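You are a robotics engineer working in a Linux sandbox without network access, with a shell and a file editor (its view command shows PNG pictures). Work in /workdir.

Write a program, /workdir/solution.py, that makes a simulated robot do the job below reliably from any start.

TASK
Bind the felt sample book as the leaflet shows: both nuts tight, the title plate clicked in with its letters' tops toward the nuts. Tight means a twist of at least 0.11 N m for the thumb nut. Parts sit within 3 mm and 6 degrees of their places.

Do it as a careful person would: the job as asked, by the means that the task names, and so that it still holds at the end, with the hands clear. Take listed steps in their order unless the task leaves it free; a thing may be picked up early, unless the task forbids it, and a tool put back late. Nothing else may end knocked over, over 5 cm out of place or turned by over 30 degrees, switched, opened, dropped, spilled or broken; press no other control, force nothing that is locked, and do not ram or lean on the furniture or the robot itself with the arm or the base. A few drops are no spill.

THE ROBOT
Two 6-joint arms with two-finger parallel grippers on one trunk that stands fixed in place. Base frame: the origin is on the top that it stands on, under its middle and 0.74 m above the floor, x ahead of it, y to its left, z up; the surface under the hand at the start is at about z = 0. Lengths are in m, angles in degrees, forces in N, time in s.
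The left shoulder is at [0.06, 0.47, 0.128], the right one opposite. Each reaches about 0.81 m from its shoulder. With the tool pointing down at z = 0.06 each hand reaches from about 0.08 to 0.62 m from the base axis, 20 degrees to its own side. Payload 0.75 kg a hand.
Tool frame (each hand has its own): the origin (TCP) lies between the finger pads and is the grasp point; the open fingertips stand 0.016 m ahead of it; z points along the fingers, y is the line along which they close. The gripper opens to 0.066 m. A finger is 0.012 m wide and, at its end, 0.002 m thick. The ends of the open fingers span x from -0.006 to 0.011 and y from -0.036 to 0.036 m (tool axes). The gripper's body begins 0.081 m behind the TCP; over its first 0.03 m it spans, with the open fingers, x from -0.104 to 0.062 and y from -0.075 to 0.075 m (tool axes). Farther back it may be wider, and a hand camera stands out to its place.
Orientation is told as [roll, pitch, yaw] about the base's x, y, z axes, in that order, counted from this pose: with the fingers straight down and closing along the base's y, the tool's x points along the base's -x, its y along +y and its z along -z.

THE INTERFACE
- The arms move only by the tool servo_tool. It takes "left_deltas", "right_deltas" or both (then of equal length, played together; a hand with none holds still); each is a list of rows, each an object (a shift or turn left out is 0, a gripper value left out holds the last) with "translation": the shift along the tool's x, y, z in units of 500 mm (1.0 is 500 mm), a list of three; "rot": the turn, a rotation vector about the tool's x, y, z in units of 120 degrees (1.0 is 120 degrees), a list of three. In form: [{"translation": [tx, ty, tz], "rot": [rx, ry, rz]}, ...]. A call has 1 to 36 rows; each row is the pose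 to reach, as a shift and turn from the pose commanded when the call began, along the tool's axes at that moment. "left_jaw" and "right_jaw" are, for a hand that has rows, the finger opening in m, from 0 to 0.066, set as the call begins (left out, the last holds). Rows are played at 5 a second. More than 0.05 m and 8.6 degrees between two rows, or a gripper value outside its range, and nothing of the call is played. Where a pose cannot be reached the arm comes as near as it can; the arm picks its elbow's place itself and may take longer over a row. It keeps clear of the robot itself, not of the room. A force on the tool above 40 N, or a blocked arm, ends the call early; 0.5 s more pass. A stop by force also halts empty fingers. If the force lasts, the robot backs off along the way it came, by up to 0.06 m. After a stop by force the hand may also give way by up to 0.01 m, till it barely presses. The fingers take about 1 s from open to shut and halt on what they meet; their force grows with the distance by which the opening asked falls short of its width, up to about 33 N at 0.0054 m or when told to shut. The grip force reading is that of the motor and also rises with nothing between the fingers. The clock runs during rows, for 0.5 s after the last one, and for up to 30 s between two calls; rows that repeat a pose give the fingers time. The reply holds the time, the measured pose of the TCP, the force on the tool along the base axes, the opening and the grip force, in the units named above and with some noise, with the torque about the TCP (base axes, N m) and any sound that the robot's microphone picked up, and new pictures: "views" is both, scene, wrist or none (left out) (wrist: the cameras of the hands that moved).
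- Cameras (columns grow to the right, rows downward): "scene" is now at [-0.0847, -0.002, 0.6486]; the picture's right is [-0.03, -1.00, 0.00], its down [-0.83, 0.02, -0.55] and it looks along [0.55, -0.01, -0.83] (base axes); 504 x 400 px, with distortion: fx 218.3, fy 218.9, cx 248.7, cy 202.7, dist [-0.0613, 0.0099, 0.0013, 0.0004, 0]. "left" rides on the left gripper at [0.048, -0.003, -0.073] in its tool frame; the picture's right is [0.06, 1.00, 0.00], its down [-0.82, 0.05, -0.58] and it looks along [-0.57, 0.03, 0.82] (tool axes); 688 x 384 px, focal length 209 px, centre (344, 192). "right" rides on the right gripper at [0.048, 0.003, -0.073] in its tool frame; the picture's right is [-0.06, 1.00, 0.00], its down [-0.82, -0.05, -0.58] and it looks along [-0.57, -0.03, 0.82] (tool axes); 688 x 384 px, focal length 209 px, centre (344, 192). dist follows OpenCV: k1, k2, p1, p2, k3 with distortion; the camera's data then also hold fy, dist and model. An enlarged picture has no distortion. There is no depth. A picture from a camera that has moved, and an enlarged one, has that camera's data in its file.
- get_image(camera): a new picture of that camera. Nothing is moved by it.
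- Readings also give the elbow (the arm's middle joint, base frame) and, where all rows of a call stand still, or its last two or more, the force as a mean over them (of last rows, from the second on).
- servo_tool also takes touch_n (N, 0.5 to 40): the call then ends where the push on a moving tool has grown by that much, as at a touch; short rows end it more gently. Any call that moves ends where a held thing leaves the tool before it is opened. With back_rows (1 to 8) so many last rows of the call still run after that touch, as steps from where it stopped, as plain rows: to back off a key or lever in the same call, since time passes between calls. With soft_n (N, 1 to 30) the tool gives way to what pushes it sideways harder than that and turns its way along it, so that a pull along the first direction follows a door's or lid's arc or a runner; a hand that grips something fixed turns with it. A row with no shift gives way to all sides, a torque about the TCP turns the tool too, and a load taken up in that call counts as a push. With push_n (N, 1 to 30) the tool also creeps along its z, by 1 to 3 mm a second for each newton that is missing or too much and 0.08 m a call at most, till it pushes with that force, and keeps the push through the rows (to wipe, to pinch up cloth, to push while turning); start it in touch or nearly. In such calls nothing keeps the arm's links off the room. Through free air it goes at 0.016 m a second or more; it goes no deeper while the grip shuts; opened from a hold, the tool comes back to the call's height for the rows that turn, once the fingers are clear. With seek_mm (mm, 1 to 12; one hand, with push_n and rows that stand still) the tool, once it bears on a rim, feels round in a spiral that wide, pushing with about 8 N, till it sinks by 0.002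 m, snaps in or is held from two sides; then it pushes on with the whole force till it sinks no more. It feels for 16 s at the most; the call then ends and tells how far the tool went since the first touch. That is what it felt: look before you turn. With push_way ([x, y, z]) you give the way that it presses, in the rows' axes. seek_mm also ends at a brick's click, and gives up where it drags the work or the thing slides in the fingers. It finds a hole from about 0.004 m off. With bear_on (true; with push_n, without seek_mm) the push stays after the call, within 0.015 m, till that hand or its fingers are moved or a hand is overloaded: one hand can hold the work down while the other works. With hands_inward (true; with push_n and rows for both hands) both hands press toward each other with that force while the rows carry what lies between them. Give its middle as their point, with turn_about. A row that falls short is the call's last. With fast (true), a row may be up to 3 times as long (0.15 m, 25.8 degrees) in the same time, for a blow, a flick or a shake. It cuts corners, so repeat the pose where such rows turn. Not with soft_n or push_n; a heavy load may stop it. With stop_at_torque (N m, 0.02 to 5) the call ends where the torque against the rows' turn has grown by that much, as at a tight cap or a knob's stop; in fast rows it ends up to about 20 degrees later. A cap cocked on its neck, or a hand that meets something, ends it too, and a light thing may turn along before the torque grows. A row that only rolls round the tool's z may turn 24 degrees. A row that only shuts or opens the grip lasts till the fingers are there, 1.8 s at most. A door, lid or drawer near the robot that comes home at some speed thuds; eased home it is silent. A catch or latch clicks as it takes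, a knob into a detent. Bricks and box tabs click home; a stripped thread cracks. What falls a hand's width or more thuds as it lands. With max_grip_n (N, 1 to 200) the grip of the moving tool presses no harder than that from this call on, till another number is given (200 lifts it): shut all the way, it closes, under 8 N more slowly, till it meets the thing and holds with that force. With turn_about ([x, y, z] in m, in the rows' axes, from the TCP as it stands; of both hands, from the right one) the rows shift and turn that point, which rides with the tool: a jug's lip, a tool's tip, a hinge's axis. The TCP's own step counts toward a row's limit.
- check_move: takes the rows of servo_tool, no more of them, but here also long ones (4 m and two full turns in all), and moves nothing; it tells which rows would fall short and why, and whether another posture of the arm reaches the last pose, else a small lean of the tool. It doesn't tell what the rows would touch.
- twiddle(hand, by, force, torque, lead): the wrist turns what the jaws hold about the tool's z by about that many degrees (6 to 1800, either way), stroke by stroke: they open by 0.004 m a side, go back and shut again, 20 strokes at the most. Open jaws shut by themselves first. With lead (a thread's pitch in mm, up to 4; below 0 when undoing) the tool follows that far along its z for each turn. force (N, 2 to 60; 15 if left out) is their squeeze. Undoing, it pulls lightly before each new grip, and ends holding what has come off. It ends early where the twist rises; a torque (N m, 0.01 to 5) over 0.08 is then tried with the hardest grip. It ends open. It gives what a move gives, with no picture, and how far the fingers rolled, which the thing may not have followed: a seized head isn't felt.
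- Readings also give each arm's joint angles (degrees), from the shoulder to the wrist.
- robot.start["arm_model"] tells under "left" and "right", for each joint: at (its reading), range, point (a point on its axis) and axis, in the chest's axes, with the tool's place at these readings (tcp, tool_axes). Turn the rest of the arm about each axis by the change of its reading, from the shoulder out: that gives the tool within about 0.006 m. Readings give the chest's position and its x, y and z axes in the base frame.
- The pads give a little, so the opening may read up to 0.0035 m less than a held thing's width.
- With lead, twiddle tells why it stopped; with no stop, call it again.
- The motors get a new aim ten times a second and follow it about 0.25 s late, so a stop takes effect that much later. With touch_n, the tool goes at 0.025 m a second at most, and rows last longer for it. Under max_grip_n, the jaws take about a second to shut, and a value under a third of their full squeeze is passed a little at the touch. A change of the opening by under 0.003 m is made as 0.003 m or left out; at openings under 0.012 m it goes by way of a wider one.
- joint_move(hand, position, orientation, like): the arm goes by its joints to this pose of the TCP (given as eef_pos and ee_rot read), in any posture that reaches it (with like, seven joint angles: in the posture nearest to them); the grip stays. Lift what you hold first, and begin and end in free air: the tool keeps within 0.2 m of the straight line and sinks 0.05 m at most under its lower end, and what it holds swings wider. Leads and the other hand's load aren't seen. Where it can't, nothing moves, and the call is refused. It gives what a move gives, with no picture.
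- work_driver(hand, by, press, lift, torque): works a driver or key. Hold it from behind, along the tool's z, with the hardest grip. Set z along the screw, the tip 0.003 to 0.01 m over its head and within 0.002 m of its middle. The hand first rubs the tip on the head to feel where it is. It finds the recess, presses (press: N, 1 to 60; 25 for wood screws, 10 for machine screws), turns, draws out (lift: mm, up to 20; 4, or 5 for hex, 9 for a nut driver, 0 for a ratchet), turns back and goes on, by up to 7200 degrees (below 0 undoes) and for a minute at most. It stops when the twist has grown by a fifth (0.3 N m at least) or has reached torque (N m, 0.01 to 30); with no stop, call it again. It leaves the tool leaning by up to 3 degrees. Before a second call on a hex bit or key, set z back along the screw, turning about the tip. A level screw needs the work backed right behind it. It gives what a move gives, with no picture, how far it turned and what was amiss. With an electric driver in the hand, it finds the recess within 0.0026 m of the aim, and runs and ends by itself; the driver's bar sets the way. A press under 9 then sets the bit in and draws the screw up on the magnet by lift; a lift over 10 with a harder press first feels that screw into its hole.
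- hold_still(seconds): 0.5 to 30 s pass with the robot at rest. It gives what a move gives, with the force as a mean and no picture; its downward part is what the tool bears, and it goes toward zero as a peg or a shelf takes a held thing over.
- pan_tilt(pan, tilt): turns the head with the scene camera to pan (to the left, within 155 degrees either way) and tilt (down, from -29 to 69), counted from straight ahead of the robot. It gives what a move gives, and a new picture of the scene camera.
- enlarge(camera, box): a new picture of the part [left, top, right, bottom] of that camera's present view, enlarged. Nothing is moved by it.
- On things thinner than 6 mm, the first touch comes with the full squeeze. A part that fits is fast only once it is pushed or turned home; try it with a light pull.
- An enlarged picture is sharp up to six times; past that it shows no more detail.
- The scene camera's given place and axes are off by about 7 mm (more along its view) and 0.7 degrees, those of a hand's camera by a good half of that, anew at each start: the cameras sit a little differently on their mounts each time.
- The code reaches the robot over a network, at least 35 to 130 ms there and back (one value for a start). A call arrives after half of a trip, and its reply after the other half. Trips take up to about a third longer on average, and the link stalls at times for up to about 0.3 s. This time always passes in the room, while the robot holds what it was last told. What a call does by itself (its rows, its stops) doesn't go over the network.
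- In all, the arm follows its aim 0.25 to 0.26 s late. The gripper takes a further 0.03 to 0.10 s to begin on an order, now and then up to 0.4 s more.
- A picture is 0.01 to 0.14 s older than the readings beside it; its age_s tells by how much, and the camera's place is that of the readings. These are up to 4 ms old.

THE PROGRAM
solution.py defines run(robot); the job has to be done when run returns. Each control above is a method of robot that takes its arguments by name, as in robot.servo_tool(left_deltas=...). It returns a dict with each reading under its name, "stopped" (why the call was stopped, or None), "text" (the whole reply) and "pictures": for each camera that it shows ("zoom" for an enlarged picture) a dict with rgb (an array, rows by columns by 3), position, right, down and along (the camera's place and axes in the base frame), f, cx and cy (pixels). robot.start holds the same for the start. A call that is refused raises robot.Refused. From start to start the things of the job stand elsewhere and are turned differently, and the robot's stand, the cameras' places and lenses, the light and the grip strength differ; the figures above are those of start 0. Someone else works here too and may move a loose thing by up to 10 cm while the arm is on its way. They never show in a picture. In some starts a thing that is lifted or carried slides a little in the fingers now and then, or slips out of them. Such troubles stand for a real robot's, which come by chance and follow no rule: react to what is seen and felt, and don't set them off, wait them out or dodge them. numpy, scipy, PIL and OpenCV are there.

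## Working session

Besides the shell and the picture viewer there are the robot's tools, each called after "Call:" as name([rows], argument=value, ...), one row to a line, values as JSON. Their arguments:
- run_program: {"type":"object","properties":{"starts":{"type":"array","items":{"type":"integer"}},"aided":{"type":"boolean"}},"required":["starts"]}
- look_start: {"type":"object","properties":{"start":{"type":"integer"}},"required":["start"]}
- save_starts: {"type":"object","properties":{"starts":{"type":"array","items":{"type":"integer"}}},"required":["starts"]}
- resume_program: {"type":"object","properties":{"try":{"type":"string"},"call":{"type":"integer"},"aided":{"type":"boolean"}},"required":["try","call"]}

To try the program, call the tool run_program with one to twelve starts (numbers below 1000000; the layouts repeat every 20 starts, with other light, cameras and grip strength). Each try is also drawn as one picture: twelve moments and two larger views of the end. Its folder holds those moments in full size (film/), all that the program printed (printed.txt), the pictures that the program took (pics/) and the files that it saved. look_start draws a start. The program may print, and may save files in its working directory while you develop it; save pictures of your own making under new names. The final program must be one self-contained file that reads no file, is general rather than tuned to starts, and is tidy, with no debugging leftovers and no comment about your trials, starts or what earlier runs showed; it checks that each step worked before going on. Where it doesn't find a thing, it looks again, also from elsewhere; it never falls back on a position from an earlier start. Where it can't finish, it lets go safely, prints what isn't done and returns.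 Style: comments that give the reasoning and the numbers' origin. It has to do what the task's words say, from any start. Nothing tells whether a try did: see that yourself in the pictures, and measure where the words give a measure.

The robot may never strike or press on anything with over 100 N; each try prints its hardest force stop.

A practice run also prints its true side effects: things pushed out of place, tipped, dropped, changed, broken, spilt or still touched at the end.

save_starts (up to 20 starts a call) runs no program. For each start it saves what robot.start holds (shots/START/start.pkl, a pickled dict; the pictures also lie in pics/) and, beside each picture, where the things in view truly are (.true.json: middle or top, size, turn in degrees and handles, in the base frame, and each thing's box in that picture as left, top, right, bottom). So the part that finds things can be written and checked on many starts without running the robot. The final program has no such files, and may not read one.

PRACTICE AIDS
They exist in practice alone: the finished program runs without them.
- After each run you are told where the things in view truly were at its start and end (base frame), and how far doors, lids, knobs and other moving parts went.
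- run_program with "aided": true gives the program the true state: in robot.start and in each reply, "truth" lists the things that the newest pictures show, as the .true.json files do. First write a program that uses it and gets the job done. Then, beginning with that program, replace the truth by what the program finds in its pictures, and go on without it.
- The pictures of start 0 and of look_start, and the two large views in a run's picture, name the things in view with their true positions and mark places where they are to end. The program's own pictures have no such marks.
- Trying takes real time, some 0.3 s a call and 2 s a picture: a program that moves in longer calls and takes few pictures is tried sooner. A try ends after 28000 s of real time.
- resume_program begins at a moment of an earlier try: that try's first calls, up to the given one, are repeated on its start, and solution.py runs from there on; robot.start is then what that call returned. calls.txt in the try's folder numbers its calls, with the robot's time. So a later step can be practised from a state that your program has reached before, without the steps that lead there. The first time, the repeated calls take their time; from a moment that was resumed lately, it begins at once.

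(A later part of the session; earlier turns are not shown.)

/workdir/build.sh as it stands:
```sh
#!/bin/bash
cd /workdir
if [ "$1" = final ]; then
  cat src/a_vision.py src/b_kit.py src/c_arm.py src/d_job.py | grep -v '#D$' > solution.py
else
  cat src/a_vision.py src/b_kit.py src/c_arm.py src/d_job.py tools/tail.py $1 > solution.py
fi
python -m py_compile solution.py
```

```bash
cd /workdir && cat src/c_arm.py; cat /tmp/x.py; cat tools/fresh.py tools/dropper.py tools/tail.py
```

```text
# ---------------------------------------------------------------- an arm

JOINTS = [0, 1, 3, 4, 5, 6]  # the third of the seven readings is no joint
TIPS = pose(at=(0, 0, 16 * MM))  # "tool" below is the middle of the finger ends, 16 mm past the TCP
FINGERS_DOWN = np.diag([-1.0, 1.0, -1.0])
ROLL = np.eye(6)[5]  # the last joint, here counted anticlockwise as seen from behind either hand
SUBSETS = [np.flatnonzero([k >> j & 1 for j in range(6)]) for k in range(1, 64)]

# What lies between an arm's readings and the truth, as standard deviations: the arm's
# stand, its joints' zeros, their flex per metre of lever, the camera's seat on its mount,
# and a rest that changes with the posture.
STAND, ZEROS, FLEX, MOUNT, REST = slice(0, 6), slice(6, 12), slice(12, 18), slice(18, 24), slice(24, 30)
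REST_SPREAD = spread_of(0.6, 0.1)
ERROR_SPREAD = block_diag(spread_of([14, 12, 1.5], [0.2, 0.2, 1]),
                          np.diag((np.array([1.5, 1, 1, 3, 2.5, 3, 0.1, 2, 2, 2, 2, 0.1]) * DEG) ** 2),
                          spread_of([0.6, 0.6, 0.3], 0.5), REST_SPREAD)

# Measured in free air: a joint hangs below its command by SAG per metre of lever, and friction
# holds it STICKING + GRINDING * lever short of there. It lands within about SCATTER.
SAG = np.array([0, 2.05, 1.6, 0, 0, 0]) * DEG
STICKING = np.array([0.2, 0.15, 0.2, 0.16, 0.2, 0.17]) * DEG
GRINDING = np.array([0, 1.4, 1.0, 0, 0, 0]) * DEG
SAG_LOAD = 8  # N on the hand bend the joints as far as SAG
SCATTER = 0.17 * DEG

# The elbow reads 11 degrees when the arm is straight. Plans keep 25 mm of reach in hand for
# the way there and for aligning, and 10 degrees of roll.
STRETCHED, BENT, ROLLED = 16 * DEG, 45 * DEG, 160 * DEG


class Setback(Exception):
    """A step did not work out."""


class Arm:
    """One arm. Poses are true ones: its pictures teach it how far off its readings are."""

    def __init__(self, robot, side):
        self.robot, self.side, self.sign = robot, side, 1 if side == "left" else -1
        start, model = robot.start, robot.start["arm_model"][side]
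        chest = pose(np.transpose(start["chest axes"]), start["chest position"])
        self.mirror = np.where(ROLL, -np.sign(np.dot(model["axis"][-1], model["tool_axes"][2])), 1)
        self.home = np.array(model["at"])[JOINTS] * DEG * self.mirror
        # Commands lead the joints by some degrees, so plans stay 4 short of the stops.
        self.limits = np.sort(np.array(model["range"])[JOINTS] * DEG * self.mirror[:, None]) + [4 * DEG, -4 * DEG]
        self.limits[[2, 4], 0] = STRETCHED  # neither the elbow nor the wrist may flip
        self.points = apply(chest, np.array(model["point"])[JOINTS])
        self.axes = unit(np.array(model["axis"])[JOINTS] @ chest[:3, :3].T) * self.mirror[:, None]
        self.end = chest @ pose(np.transpose(model["tool_axes"]), model["tcp"])
        self.end[:3, :3] = turn(turn_vector(self.end[:3, :3]))
        self.errors, self.spread = np.zeros(len(ERROR_SPREAD)), ERROR_SPREAD.copy()
        self.trim = np.zeros((2, 6))  # learnt extra lead for each joint, going down and going up
        self.held = self.grip = self.taken_from = None  # a part, its pose in the tool's axes, and the tool's then
        self.heard = ""
        self.read(start)
        self.looked_from = self.aim = self.easy = self.q  # the last picture's joints, their command, a seed for plans
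        self.sent = self.chain(self.q)[0]
        self.field = View(start["pictures"][side], camera_pose(start["pictures"][side]))
        self.mount = inverse(self.sent) @ self.field.T
        self.eye = inverse(TIPS) @ self.mount

    def chain(self, q):
        """The TCP as the robot reads it at these joint angles, and its Jacobian."""
        moved, axes, points = np.eye(4), np.empty((6, 3)), np.empty((6, 3))
        for j, rot in enumerate(turn(self.axes * (q - self.home)[:, None])):
            axes[j], points[j] = moved[:3, :3] @ self.axes[j], apply(moved, self.points[j])
            moved = moved @ pose(rot, self.points[j] - rot @ self.points[j])
        T = moved @ self.end
        return T, np.vstack([np.cross(axes, T[:3, 3] - points).T, axes.T])

    def ask(self, control, **arguments):
        try:
            return control(**arguments)
        except self.robot.Refused as refusal:
            raise Setback(refusal) from refusal

    def read(self, reply):
        self.reply, self.opening = reply, reply[f"{self.side}_opening"]
        self.heard += reply.get("heard") or ""
        self.q = np.array(reply[f"{self.side}_joint angles"])[JOINTS] * DEG * self.mirror
        rot = Rotation.from_euler("xyz", reply[f"{self.side}_ee_rot"], degrees=True).as_matrix()
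        self.refine(pose(rot @ FINGERS_DOWN, reply[f"{self.side}_eef_pos"]), 1)

    def refine(self, tcp, trust):
        """The joints read to 0.1 degree only; the TCP's reading refines them about fivefold."""
        T, jacobian = self.chain(self.q)
        weight = 1 / leeway_of(1, 1)
        self.q = self.q + np.linalg.lstsq(np.vstack([jacobian * weight[:, None], np.eye(6) * trust / DEG]),
                                          np.r_[gap(tcp, T) * weight, np.zeros(6)], rcond=None)[0]

    def picture(self, around=None):
        """A picture from the hand, enlarged up to threefold around the points if any are given."""
        if around is None:
            picture = self.ask(self.robot.get_image, camera=self.side)["pictures"][self.side]
        else:
            self.field.T, size = self.camera(), self.field.size
            pixels = self.field.project(around)
            half = size / 2 * np.clip(np.max((np.ptp(pixels, axis=0) + 30) / size), 1 / 3, 1)
            middle = np.clip((pixels.min(0) + pixels.max(0)) / 2, half, size - half)
            box = np.r_[middle - half, middle + half].round().astype(int).tolist()
            picture = self.ask(self.robot.enlarge, camera=self.side, box=box)["pictures"]["zoom"]
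        self.refine(camera_pose(picture) @ inverse(self.mount), 0.1)  # a joint may have slipped meanwhile
        return picture

    def tool(self, q=None, errors=None):
        """Where the finger ends truly are at these joint readings."""
        q, errors = self.q if q is None else q, self.errors if errors is None else errors
        bent = q + errors[ZEROS] + errors[FLEX] * self.chain(q)[1][2]
        return nudged(nudged(np.eye(4), errors[STAND]) @ self.chain(bent)[0] @ TIPS, errors[REST])

    def camera(self, errors=None):
        errors = self.errors if errors is None else errors
        return self.tool(errors=errors) @ nudged(np.eye(4), errors[MOUNT]) @ self.eye

    def camera_doubt(self):
        """How the camera's pose depends on the errors, and its spread before a new picture."""
        keep = np.ones(len(self.errors))  # what was learnt of the rest fades over 40 degrees of the joints' travel
        keep[REST] = np.exp(-np.linalg.norm((self.q - self.looked_from)[:5]) / (40 * DEG) - 0.01)
        self.errors, self.spread, self.looked_from = self.errors * keep, self.spread * np.outer(keep, keep), self.q
        self.spread[REST, REST] += REST_SPREAD * (1 - keep[-1] ** 2)
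        now = self.camera()
        slopes = np.column_stack([gap(self.camera(self.errors + 1e-6 * e), now) / 1e-6 for e in np.eye(len(keep))])
        return slopes, slopes @ self.spread @ slopes.T + spread_of(0.05, 0.02)

    def learn(self, slopes, before, seen_from, after):
        """A Kalman update from where a picture turned out to be taken."""
        gain = self.spread @ slopes.T @ np.linalg.inv(before)
        self.errors = self.errors + gain @ gap(seen_from, self.camera())
        self.spread = self.spread - gain @ (before - after) @ gain.T

    def slopes(self, q, point):
        """The Jacobian of a point that moves with the tool."""
        T, jacobian = self.chain(q + self.errors[ZEROS])
        jacobian[:3] += np.cross(jacobian[3:].T, point - T[:3, 3]).T
        return jacobian

    def arched(self, T, height):
        """T raised along the shoulder's arc, which slopes outward by about one in seven.

        For a plumb step the wrist would have to help, and having less friction it would start first.
        """
        out = T[:3, 3] - [*self.points[0][:2], self.points[1][2]]
        return pose(at=height * (UP - out[2] * (out - out[2] * UP) / np.sum(out[:2] ** 2))) @ T

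    def solve(self, goal, q):
        """Joint angles near q that bring the tool to goal. At a joint's limit, the attitude gives way."""
        left = self.tool(q)[:3, :3].T @ goal[:3, :3]
        q = q - ROLL * np.arctan2(left[1, 0] - left[0, 1], left[0, 0] + left[1, 1])
        weight = 1 / leeway_of(1, 3)
        for _ in range(25):
            T, room = self.tool(q), np.where(ROLL, [[-np.inf], [np.inf]], self.limits.T - q)
            step = lsq_linear(self.slopes(q, T[:3, 3]) * weight[:, None], gap(goal, T) * weight, room, "bvls").x
            q = q + step / max(1, np.abs(step).max() / 0.3)
            if np.abs(step).max() < 1e-4:
                break
        return np.r_[q[:5], np.clip((q[5] + np.pi) % (2 * np.pi) - np.pi, *self.limits[5])]

    def reaches(self, goal):
        """Whether the arm gets there with room to spare."""
        q = self.solve(goal, self.easy)
        inside = q[2] > BENT and q[4] > 2 * STRETCHED and abs(q[5]) < ROLLED
        return inside and np.abs(gap(goal, self.tool(q))).max() < 1e-3

    def command(self, q, way):
        """What to ask of the joints so that they get to q, moving each the given way (-1 to 1)."""
        lever = -self.chain(q)[1][2]
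        lead = STICKING + GRINDING * np.abs(lever) + np.where(way > 0, self.trim[1], self.trim[0])
        return q - SAG * lever + way * lead + (1 - np.abs(way)) * (self.trim[1] - self.trim[0]) / 2

    def rows(self, before, aim):
        """A step of the joints, cut to what rows may do: 50 mm and 8.6 degrees, or 24 of roll alone."""
        step = gap(self.chain(aim)[0], self.chain(before)[0])
        if np.array_equal(aim[:5], before[:5]):
            length = abs(aim[5] - before[5]) / (23 * DEG)
        else:
            length = max(np.linalg.norm(step[:3]) / (45 * MM), np.linalg.norm(step[3:]) / (8.2 * DEG))
        return np.linspace(before, aim, int(length) + 2)[1:]

    def play(self, aims, jaw=None):
        """Send joint commands as rows. Rows count from the last commanded pose, so that is tracked."""
        aims = [row for before, aim in zip([self.aim, *aims], aims) for row in self.rows(before, aim)]
        for first in range(0, len(aims), 36):
            poses = [self.chain(aim)[0] for aim in aims[first:first + 36]]
            steps = [inverse(self.sent) @ T for T in poses]
            call = {f"{self.side}_deltas": [
                {"translation": (D[:3, 3] / 0.5).tolist(), "rot": (turn_vector(D[:3, :3]) / (120 * DEG)).tolist()}
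                for D in steps]}
            if jaw is not None:
                call[f"{self.side}_jaw"] = float(jaw)
            self.read(self.ask(self.robot.servo_tool, **call))
            self.sent, self.aim = poses[-1], aims[first + len(poses) - 1]
            if self.reply["stopped"]:
                self.sent, self.aim = self.chain(self.q)[0], self.q  # a stop leaves the command where the arm is
                raise Setback(self.reply["stopped"])

    def hold(self, rows, jaw=None):
        self.play([self.aim] * rows, jaw)

    def roll(self, by):
        self.play([self.aim + ROLL * by])

    def bend(self, force):
        """What to add to the joints' command so that the hand bears straight down with this force.

        Asking for a deeper pose would push sideways too, through the wrist.
        """
        return -SAG * self.chain(self.q)[1][2] * force / SAG_LOAD

    def press(self, force, rows=3):
        """Bear down with this force from where the hand is."""
        self.play([self.command(self.q, np.sign(self.bend(1))) + self.bend(force)] * rows)

    def twist(self):
        """The torque that resists a clockwise roll."""
        return -np.dot(self.reply[f"{self.side}_torque"], self.chain(self.q)[0][:3, 2])

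    def resync(self):
        """A joint move is the one way to give the commanded pose outright; this one stays in place."""
        self.aim = self.command(self.q, np.zeros(6))
        self.sent = self.chain(self.aim)[0]
        angles = Rotation.from_matrix(self.sent[:3, :3] @ FINGERS_DOWN).as_euler("xyz", degrees=True)
        self.read(self.ask(self.robot.joint_move, hand=self.side, position=self.sent[:3, 3].tolist(),
                           orientation=angles.tolist()))

    def follow(self, path, touching=False, bear=0, jaw=None):
        """Lead the joints along a path, bearing down with `bear` newtons, then ease off to where friction holds."""
        start, goal = self.q, path[-1]
        way = np.clip(np.diff([start, *path], axis=0) / (0.08 * DEG), -1, 1)  # under half the scatter, the lead fades
        aims = [self.command(q, w) + self.bend(bear) for q, w in zip(path, way)]
        idle = np.all(np.array(path) == start, axis=0)
        aims = [np.where(idle, self.aim, aim) for aim in aims + aims[-1:] + [self.command(goal, 0 * goal)]]
        self.play(aims, jaw)
        if not touching:  # in free air, what a joint fell short by is friction: learn a third of it
            for j in np.flatnonzero(np.abs(way[-1]) == 1):
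                up = int(way[-1, j] > 0)
                self.trim[up, j] = np.clip(self.trim[up, j] + 0.3 * (goal - self.q)[j] * way[-1, j],
                                           -STICKING[j], 2 * STICKING[j] + 0.5 * GRINDING[j])

    def move(self, *goals, pace=25 * MM, **options):
        """Straight lines through the goals, at most `pace` and 7 degrees a row.

        The roll is led by its joint, so it goes the way round that keeps within its range.
        """
        path = [self.q]
        for goal in goals:
            first, last = path[-1], self.solve(goal, path[-1])
            if np.linalg.norm(gap(goal, self.tool(last))[:3]) > 3 * MM:
                raise Setback(f"the {self.side} arm cannot reach {goal[:3, 3].round(3)}")
            start, roll = self.tool(first * (1 - ROLL)), last[5] - first[5]
            step = gap(self.tool(last * (1 - ROLL)), start)
            count = int(max(np.linalg.norm(step[:3]) / pace, (np.linalg.norm(step[3:]) + abs(roll)) / (7 * DEG))) + 1
            for share in np.arange(1, count + 1) / count:
                path.append(np.r_[self.solve(nudged(start, step * share), path[-1])[:5], first[5] + share * roll])
        self.follow(path[1:], **options)

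    def nudge(self, goal, frame, leeway, touching=False):
        """One small step of tool @ frame toward goal, by the joints that leave the least error.

        Every joint that moves adds its scatter, so the long levers stay still where they can.
        """
        now = self.tool() @ frame
        slopes, miss = self.slopes(self.q, now[:3, 3]) / leeway[:, None], gap(goal, now) / leeway
        best = None
        for subset in SUBSETS:
            part = slopes[:, subset]
            step = np.linalg.solve(part.T @ part + np.eye(len(subset)) / (4 * DEG) ** 2, part.T @ miss)
            cost = np.sum((part @ step - miss) ** 2) + np.sum(part ** 2) * SCATTER ** 2
            if best is None or cost < best[0]:
                best = cost, subset, step
        q = self.q.copy()
        q[best[1]] += best[2] / max(1, np.abs(best[2]).max() / (4 * DEG))  # what one row may turn
        self.follow([q], touching)

    def settle(self, goal, frame, leeway, tries=12, touching=False):
        """Nudge until within the leeway (shifts and turns about the base's axes).

        A tilt gets twice its leeway, as mending it takes the joints that scatter most.
        """
        for _ in range(tries):
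            if np.all(np.abs(gap(goal, self.tool() @ frame)) < leeway * [1, 1, 1, 2, 2, 1]):
                return
            self.nudge(goal, frame, leeway, touching)
class _Proxy:
    def __init__(s, robot, start): s._r = robot; s.start = start; s.Refused = robot.Refused
    def __getattr__(s, n): return getattr(s._r, n)
def _fresh(robot, start, done, working=None):
    b = Binder(_Proxy(robot, _pickle.load(open(f'/workdir/shots/{start}/start.pkl', 'rb'))))
    for a in b.arms:
        a.read(robot.start); a.resync()
    _find_kit = b.find_kit
    def find_kit():
        kit = _find_kit()
        for p in kit.pages[:done]: kit.bind(p)
        kit.pages[done].lose()
        return kit
    b.find_kit = find_kit
    if working:
        a = b.arms[working == 'right']; a.move(raised(a.tool(), 0.04))
    b.prepare()
    del b.find_kit; b.checkpoint("prepared")
    return b
def _snap(b, arm, what):
    r = b.robot.get_image(camera=arm.side)
    cv2.imwrite(f"snap{len(_LOG):04d}_{what}.png", r["pictures"][arm.side]["rgb"][..., ::-1])
    print("  SNAP", what, arm.opening, arm.tool()[:3, 3] / MM, arm.tool()[:3, 1], [t for t in r.get("truth", []) if _WATCH in str(t)])
_close_on, _release = Binder.close_on, Binder.release
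def _c(self, arm, part, grip, rough=False):
    try: _close_on(self, arm, part, grip, rough)
    finally:
        if rough: _snap(self, arm, "shut")
def _r(self, arm, **o):
    _snap(self, arm, "before"); _release(self, arm, **o); _snap(self, arm, "after")
Binder.close_on, Binder.release = _c, _r
def _drop_loop(b, p, rounds, seed, xs=(-42, -20), ys=(-15, 15), finish=True):
    R = np.random.default_rng(seed); tips = pose(at=POST_TOP * UP)
    def drop(p):
        arm = b.take(p, raised(tips, 0.002))
        at = np.array([R.uniform(*xs), R.uniform(*ys), R.uniform(10, 25)]) * MM
        b.travel(arm, b.kit.back.T @ pose(at=at) @ tips @ inverse(arm.grip))
        print("DROP", p.name, at / MM)
        arm.hold(2, jaw=min(0.066, p.width + 0.008)); arm.hold(1, jaw=0)
        b.withdraw(); p.lose()
    for k in range(rounds):
        print("== round", k)
        b.persist(drop, p)
        b.checkpoint("dropped")
    if finish:
        print("== finish"); b.persist(b.add_page, p)
_WATCH = "front cover"
_shove = Binder.shove
def _s(self, *a, **k):
    r = _shove(self, *a, **k)
    if r: _snap(self, self.working, "shoved")
    return r
Binder.shove = _s
def _run(robot):
    b = _load(robot, '068_start234/state0252.pkl', 'right')
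    b.kit.cover.lose()
    _drop_loop(b, b.kit.cover, 5, 5, xs=(-42, -29))
    b.park(b.working)
class _Proxy:
    def __init__(s, robot, start): s._r = robot; s.start = start; s.Refused = robot.Refused
    def __getattr__(s, n): return getattr(s._r, n)
def _fresh(robot, start, done, working=None):
    b = Binder(_Proxy(robot, _pickle.load(open(f'/workdir/shots/{start}/start.pkl', 'rb'))))
    for a in b.arms:
        a.read(robot.start); a.resync()
    _find_kit = b.find_kit
    def find_kit():
        kit = _find_kit()
        for p in kit.pages[:done]: kit.bind(p)
        kit.pages[done].lose()
        return kit
    b.find_kit = find_kit
    if working:
        a = b.arms[working == 'right']; a.move(raised(a.tool(), 0.04))
    b.prepare()
    del b.find_kit; b.checkpoint("prepared")
    return b
def _snap(b, arm, what):
    r = b.robot.get_image(camera=arm.side)
    cv2.imwrite(f"snap{len(_LOG):04d}_{what}.png", r["pictures"][arm.side]["rgb"][..., ::-1])
    print("  SNAP", what, arm.opening, arm.tool()[:3, 3] / MM, arm.tool()[:3, 1], [t for t in r.get("truth", []) if _WATCH in str(t)])
_close_on, _release = Binder.close_on, Binder.release
def _c(self, arm, part, grip, rough=False):
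    try: _close_on(self, arm, part, grip, rough)
    finally:
        if rough: _snap(self, arm, "shut")
def _r(self, arm, **o):
    _snap(self, arm, "before"); _release(self, arm, **o); _snap(self, arm, "after")
Binder.close_on, Binder.release = _c, _r
def _drop_loop(b, p, rounds, seed, xs=(-42, -20), ys=(-15, 15), finish=True):
    R = np.random.default_rng(seed); tips = pose(at=POST_TOP * UP)
    def drop(p):
        arm = b.take(p, raised(tips, 0.002))
        at = np.array([R.uniform(*xs), R.uniform(*ys), R.uniform(10, 25)]) * MM
        b.travel(arm, b.kit.back.T @ pose(at=at) @ tips @ inverse(arm.grip))
        print("DROP", p.name, at / MM)
        arm.hold(2, jaw=min(0.066, p.width + 0.008)); arm.hold(1, jaw=0)
        b.withdraw(); p.lose()
    for k in range(rounds):
        print("== round", k)
        b.persist(drop, p)
        b.checkpoint("dropped")
    if finish:
        print("== finish"); b.persist(b.add_page, p)


# ---- development only
import pickle as _pickle, time as _time, traceback as _tb
np.set_printoptions(suppress=True, precision=2, linewidth=200)
_LOG, _LOOKS = [], []
def _overlay(view, E, S=1.5, gain=1.6):
    im = cv2.resize(np.clip(view.rgb * gain, 0, 255).astype('u1'), None, fx=S, fy=S, interpolation=cv2.INTER_LINEAR)
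    for a, n, o, m, p in zip(E.pixels, E.normal, E.offsets, E.miss, E.peak):
        a = a + n * (o - m)
        pt = lambda q: tuple(np.round(((q + 0.5) * S - 0.5) * 16).astype(int))
        c = (255, 0, 0) if p < 0.7 else (0, 255, 255) if abs(m) < 0.5 else (255, 0, 255)
        cv2.circle(im, pt(a), 14, c, -1, cv2.LINE_AA, 4)
        if p >= 0.7: cv2.line(im, pt(a), pt(a + n * m * 4), c, 1, cv2.LINE_AA, 4)
    return im
def _note(self, arm, view, things, edges, blur):
    n = len(_LOOKS)
    print(f"  look {n} call {len(_LOG)} {arm.side} blur {blur:.1f} met {edges.met.mean():.2f} of {len(edges.met)}",
          *[f"{t.name}:{edges.met[edges.index == i].sum()}/{(edges.index == i).sum()}" for i, t in enumerate(things) if t is arm.held or t is self.kit.back or t in self.kit.nuts])
    cv2.imwrite(f"look{n:03d}.jpg", _overlay(view, edges)[..., ::-1], [cv2.IMWRITE_JPEG_QUALITY, 88])
    _LOOKS.append(dict(call=len(_LOG), side=arm.side, q=arm.q, T=view.T, f=view.f, errors=arm.errors, eye=arm.eye, tool=arm.tool(), opening=arm.opening,
                       nuts=[t.T for t in self.kit.nuts], things={t.name: t.T for t in things}, held=arm.held and arm.held.name))
Binder.note = _note
class _Logged:
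    def __init__(s, robot): s._r = robot; s.start = robot.start; s.Refused = robot.Refused
    def __getattr__(s, name):
        def call(**k):
            r = getattr(s._r, name)(**k)
            _LOG.append((name, k, {a: b for a, b in r.items() if a != "pictures"}))
            if r.get("stopped"): print("  STOPPED", len(_LOG), name, r["stopped"])
            return r
        return call
def _checkpoint(self, name):
    state = dict(self.__dict__); robot = state.pop("robot")
    for a in self.arms: a.robot = None; a.reply = {k: v for k, v in a.reply.items() if k != "pictures"}
    class P(_pickle.Pickler):
        def persistent_id(s, o): return o.__name__ if isinstance(o, type) and o.__name__ in ("Arm", "Kit", "Part", "Nut", "Thing", "Solid", "View") else None
    P(open(f"state{len(_LOG):04d}.pkl", "wb")).dump(state)
    for a in self.arms: a.robot = robot
    print("CHECKPOINT", len(_LOG), name)
Binder.checkpoint = _checkpoint
def _restore(robot, path):
    class U(_pickle.Unpickler):
        def persistent_load(s, n): return globals()[n]
    b = Binder.__new__(Binder); b.__dict__.update(U(open(path, "rb")).load()); b.robot = robot
    for a in b.arms: a.robot = robot
    _LOG.extend([None] * int(path[-8:-4]))
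    return b
_MOVES = []
_follow = Arm.follow
def _logged_follow(self, path, touching=False, **o):
    q0, trim = self.q, self.trim.copy()
    r = _follow(self, path, touching, **o)
    _MOVES.append((self.side, q0, np.array(path), self.q, trim, touching, self.chain(path[-1])[1][2], len(_LOG)))
    return r
Arm.follow = _logged_follow
_run = run
def run(robot):
    t = _time.time()
    try:
        _run(_Logged(robot))
    except Exception:
        print(_tb.format_exc()[-1500:])
    _pickle.dump(dict(log=_LOG, looks=_LOOKS, moves=_MOVES), open("log.pkl", "wb"))
    print("real", round(_time.time() - t), "cpu", round(_time.process_time()))
def _load(robot, path, working=None, offset=None):
    b = _restore(robot, '/workdir/runs/' + path); old = b.kit; b.kit = kit = Kit(old.board.T)
    pairs = list(zip([kit.back, *kit.pages, kit.plate, *kit.nuts], [old.back, *old.pages, old.plate, *old.nuts]))
    for n, o in pairs:
        if hasattr(o, 'home'): n.home = o.home
        n.T, n.spread, n.last, n.seat, n.rides = o.T, o.spread, o.last, o.seat, kit.back if o.rides is old.back else None
    if offset: _LOG.extend([None] * (offset - len(_LOG)))
    for a in b.arms:
        a.read(robot.start)
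        if working: a.resync()
    if working: b.working = b.arms[working == 'right']
    return b
def _resume(robot, path, first, count=99, last=None, working=None, offset=None):
    b = _load(robot, path, working, offset); kit = b.kit
    left = [(b.add_page, p) for p in kit.pages] + [(b.add_nut, n) for n in kit.nuts] + [(b.add_plate, kit.plate)]
    if last is not None:
        left[first][1].lose(); left[first][1].last = np.array(last) * MM
    for step, part in left[first:first + count]:
        print("==", part.name); b.persist(step, part); b.checkpoint(part.name)
    b.park(b.working)
import builtins as _b
_TRACE = open("trace.txt", "w")
def print(*a, **k):
    _b.print(*a, **k, file=_TRACE, flush=True)
    if not str(a[0]).startswith((" ", "CHECK", "==", "fingers", "board")): _b.print(*a, **k)
```

```bash
cd /workdir && ./build.sh final && awk 'length>120' solution.py; python tools/unused.py; grep -n "print(" solution.py; wc -l solution.py; rm -rf /tmp/src_v14; cp -r src /tmp/src_v14; cp solution.py /tmp/final_v14.py
```

```text
def run 1862
local goals {'arm'}
1858:                print(f"{part.name}: {setback}")
1873:        print("The book is bound.")
1875:        print(f"Stopped: {setback}. Not done:", ", ".join(part.name for _, part in left) or "the whole book")
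1880 solution.py
```

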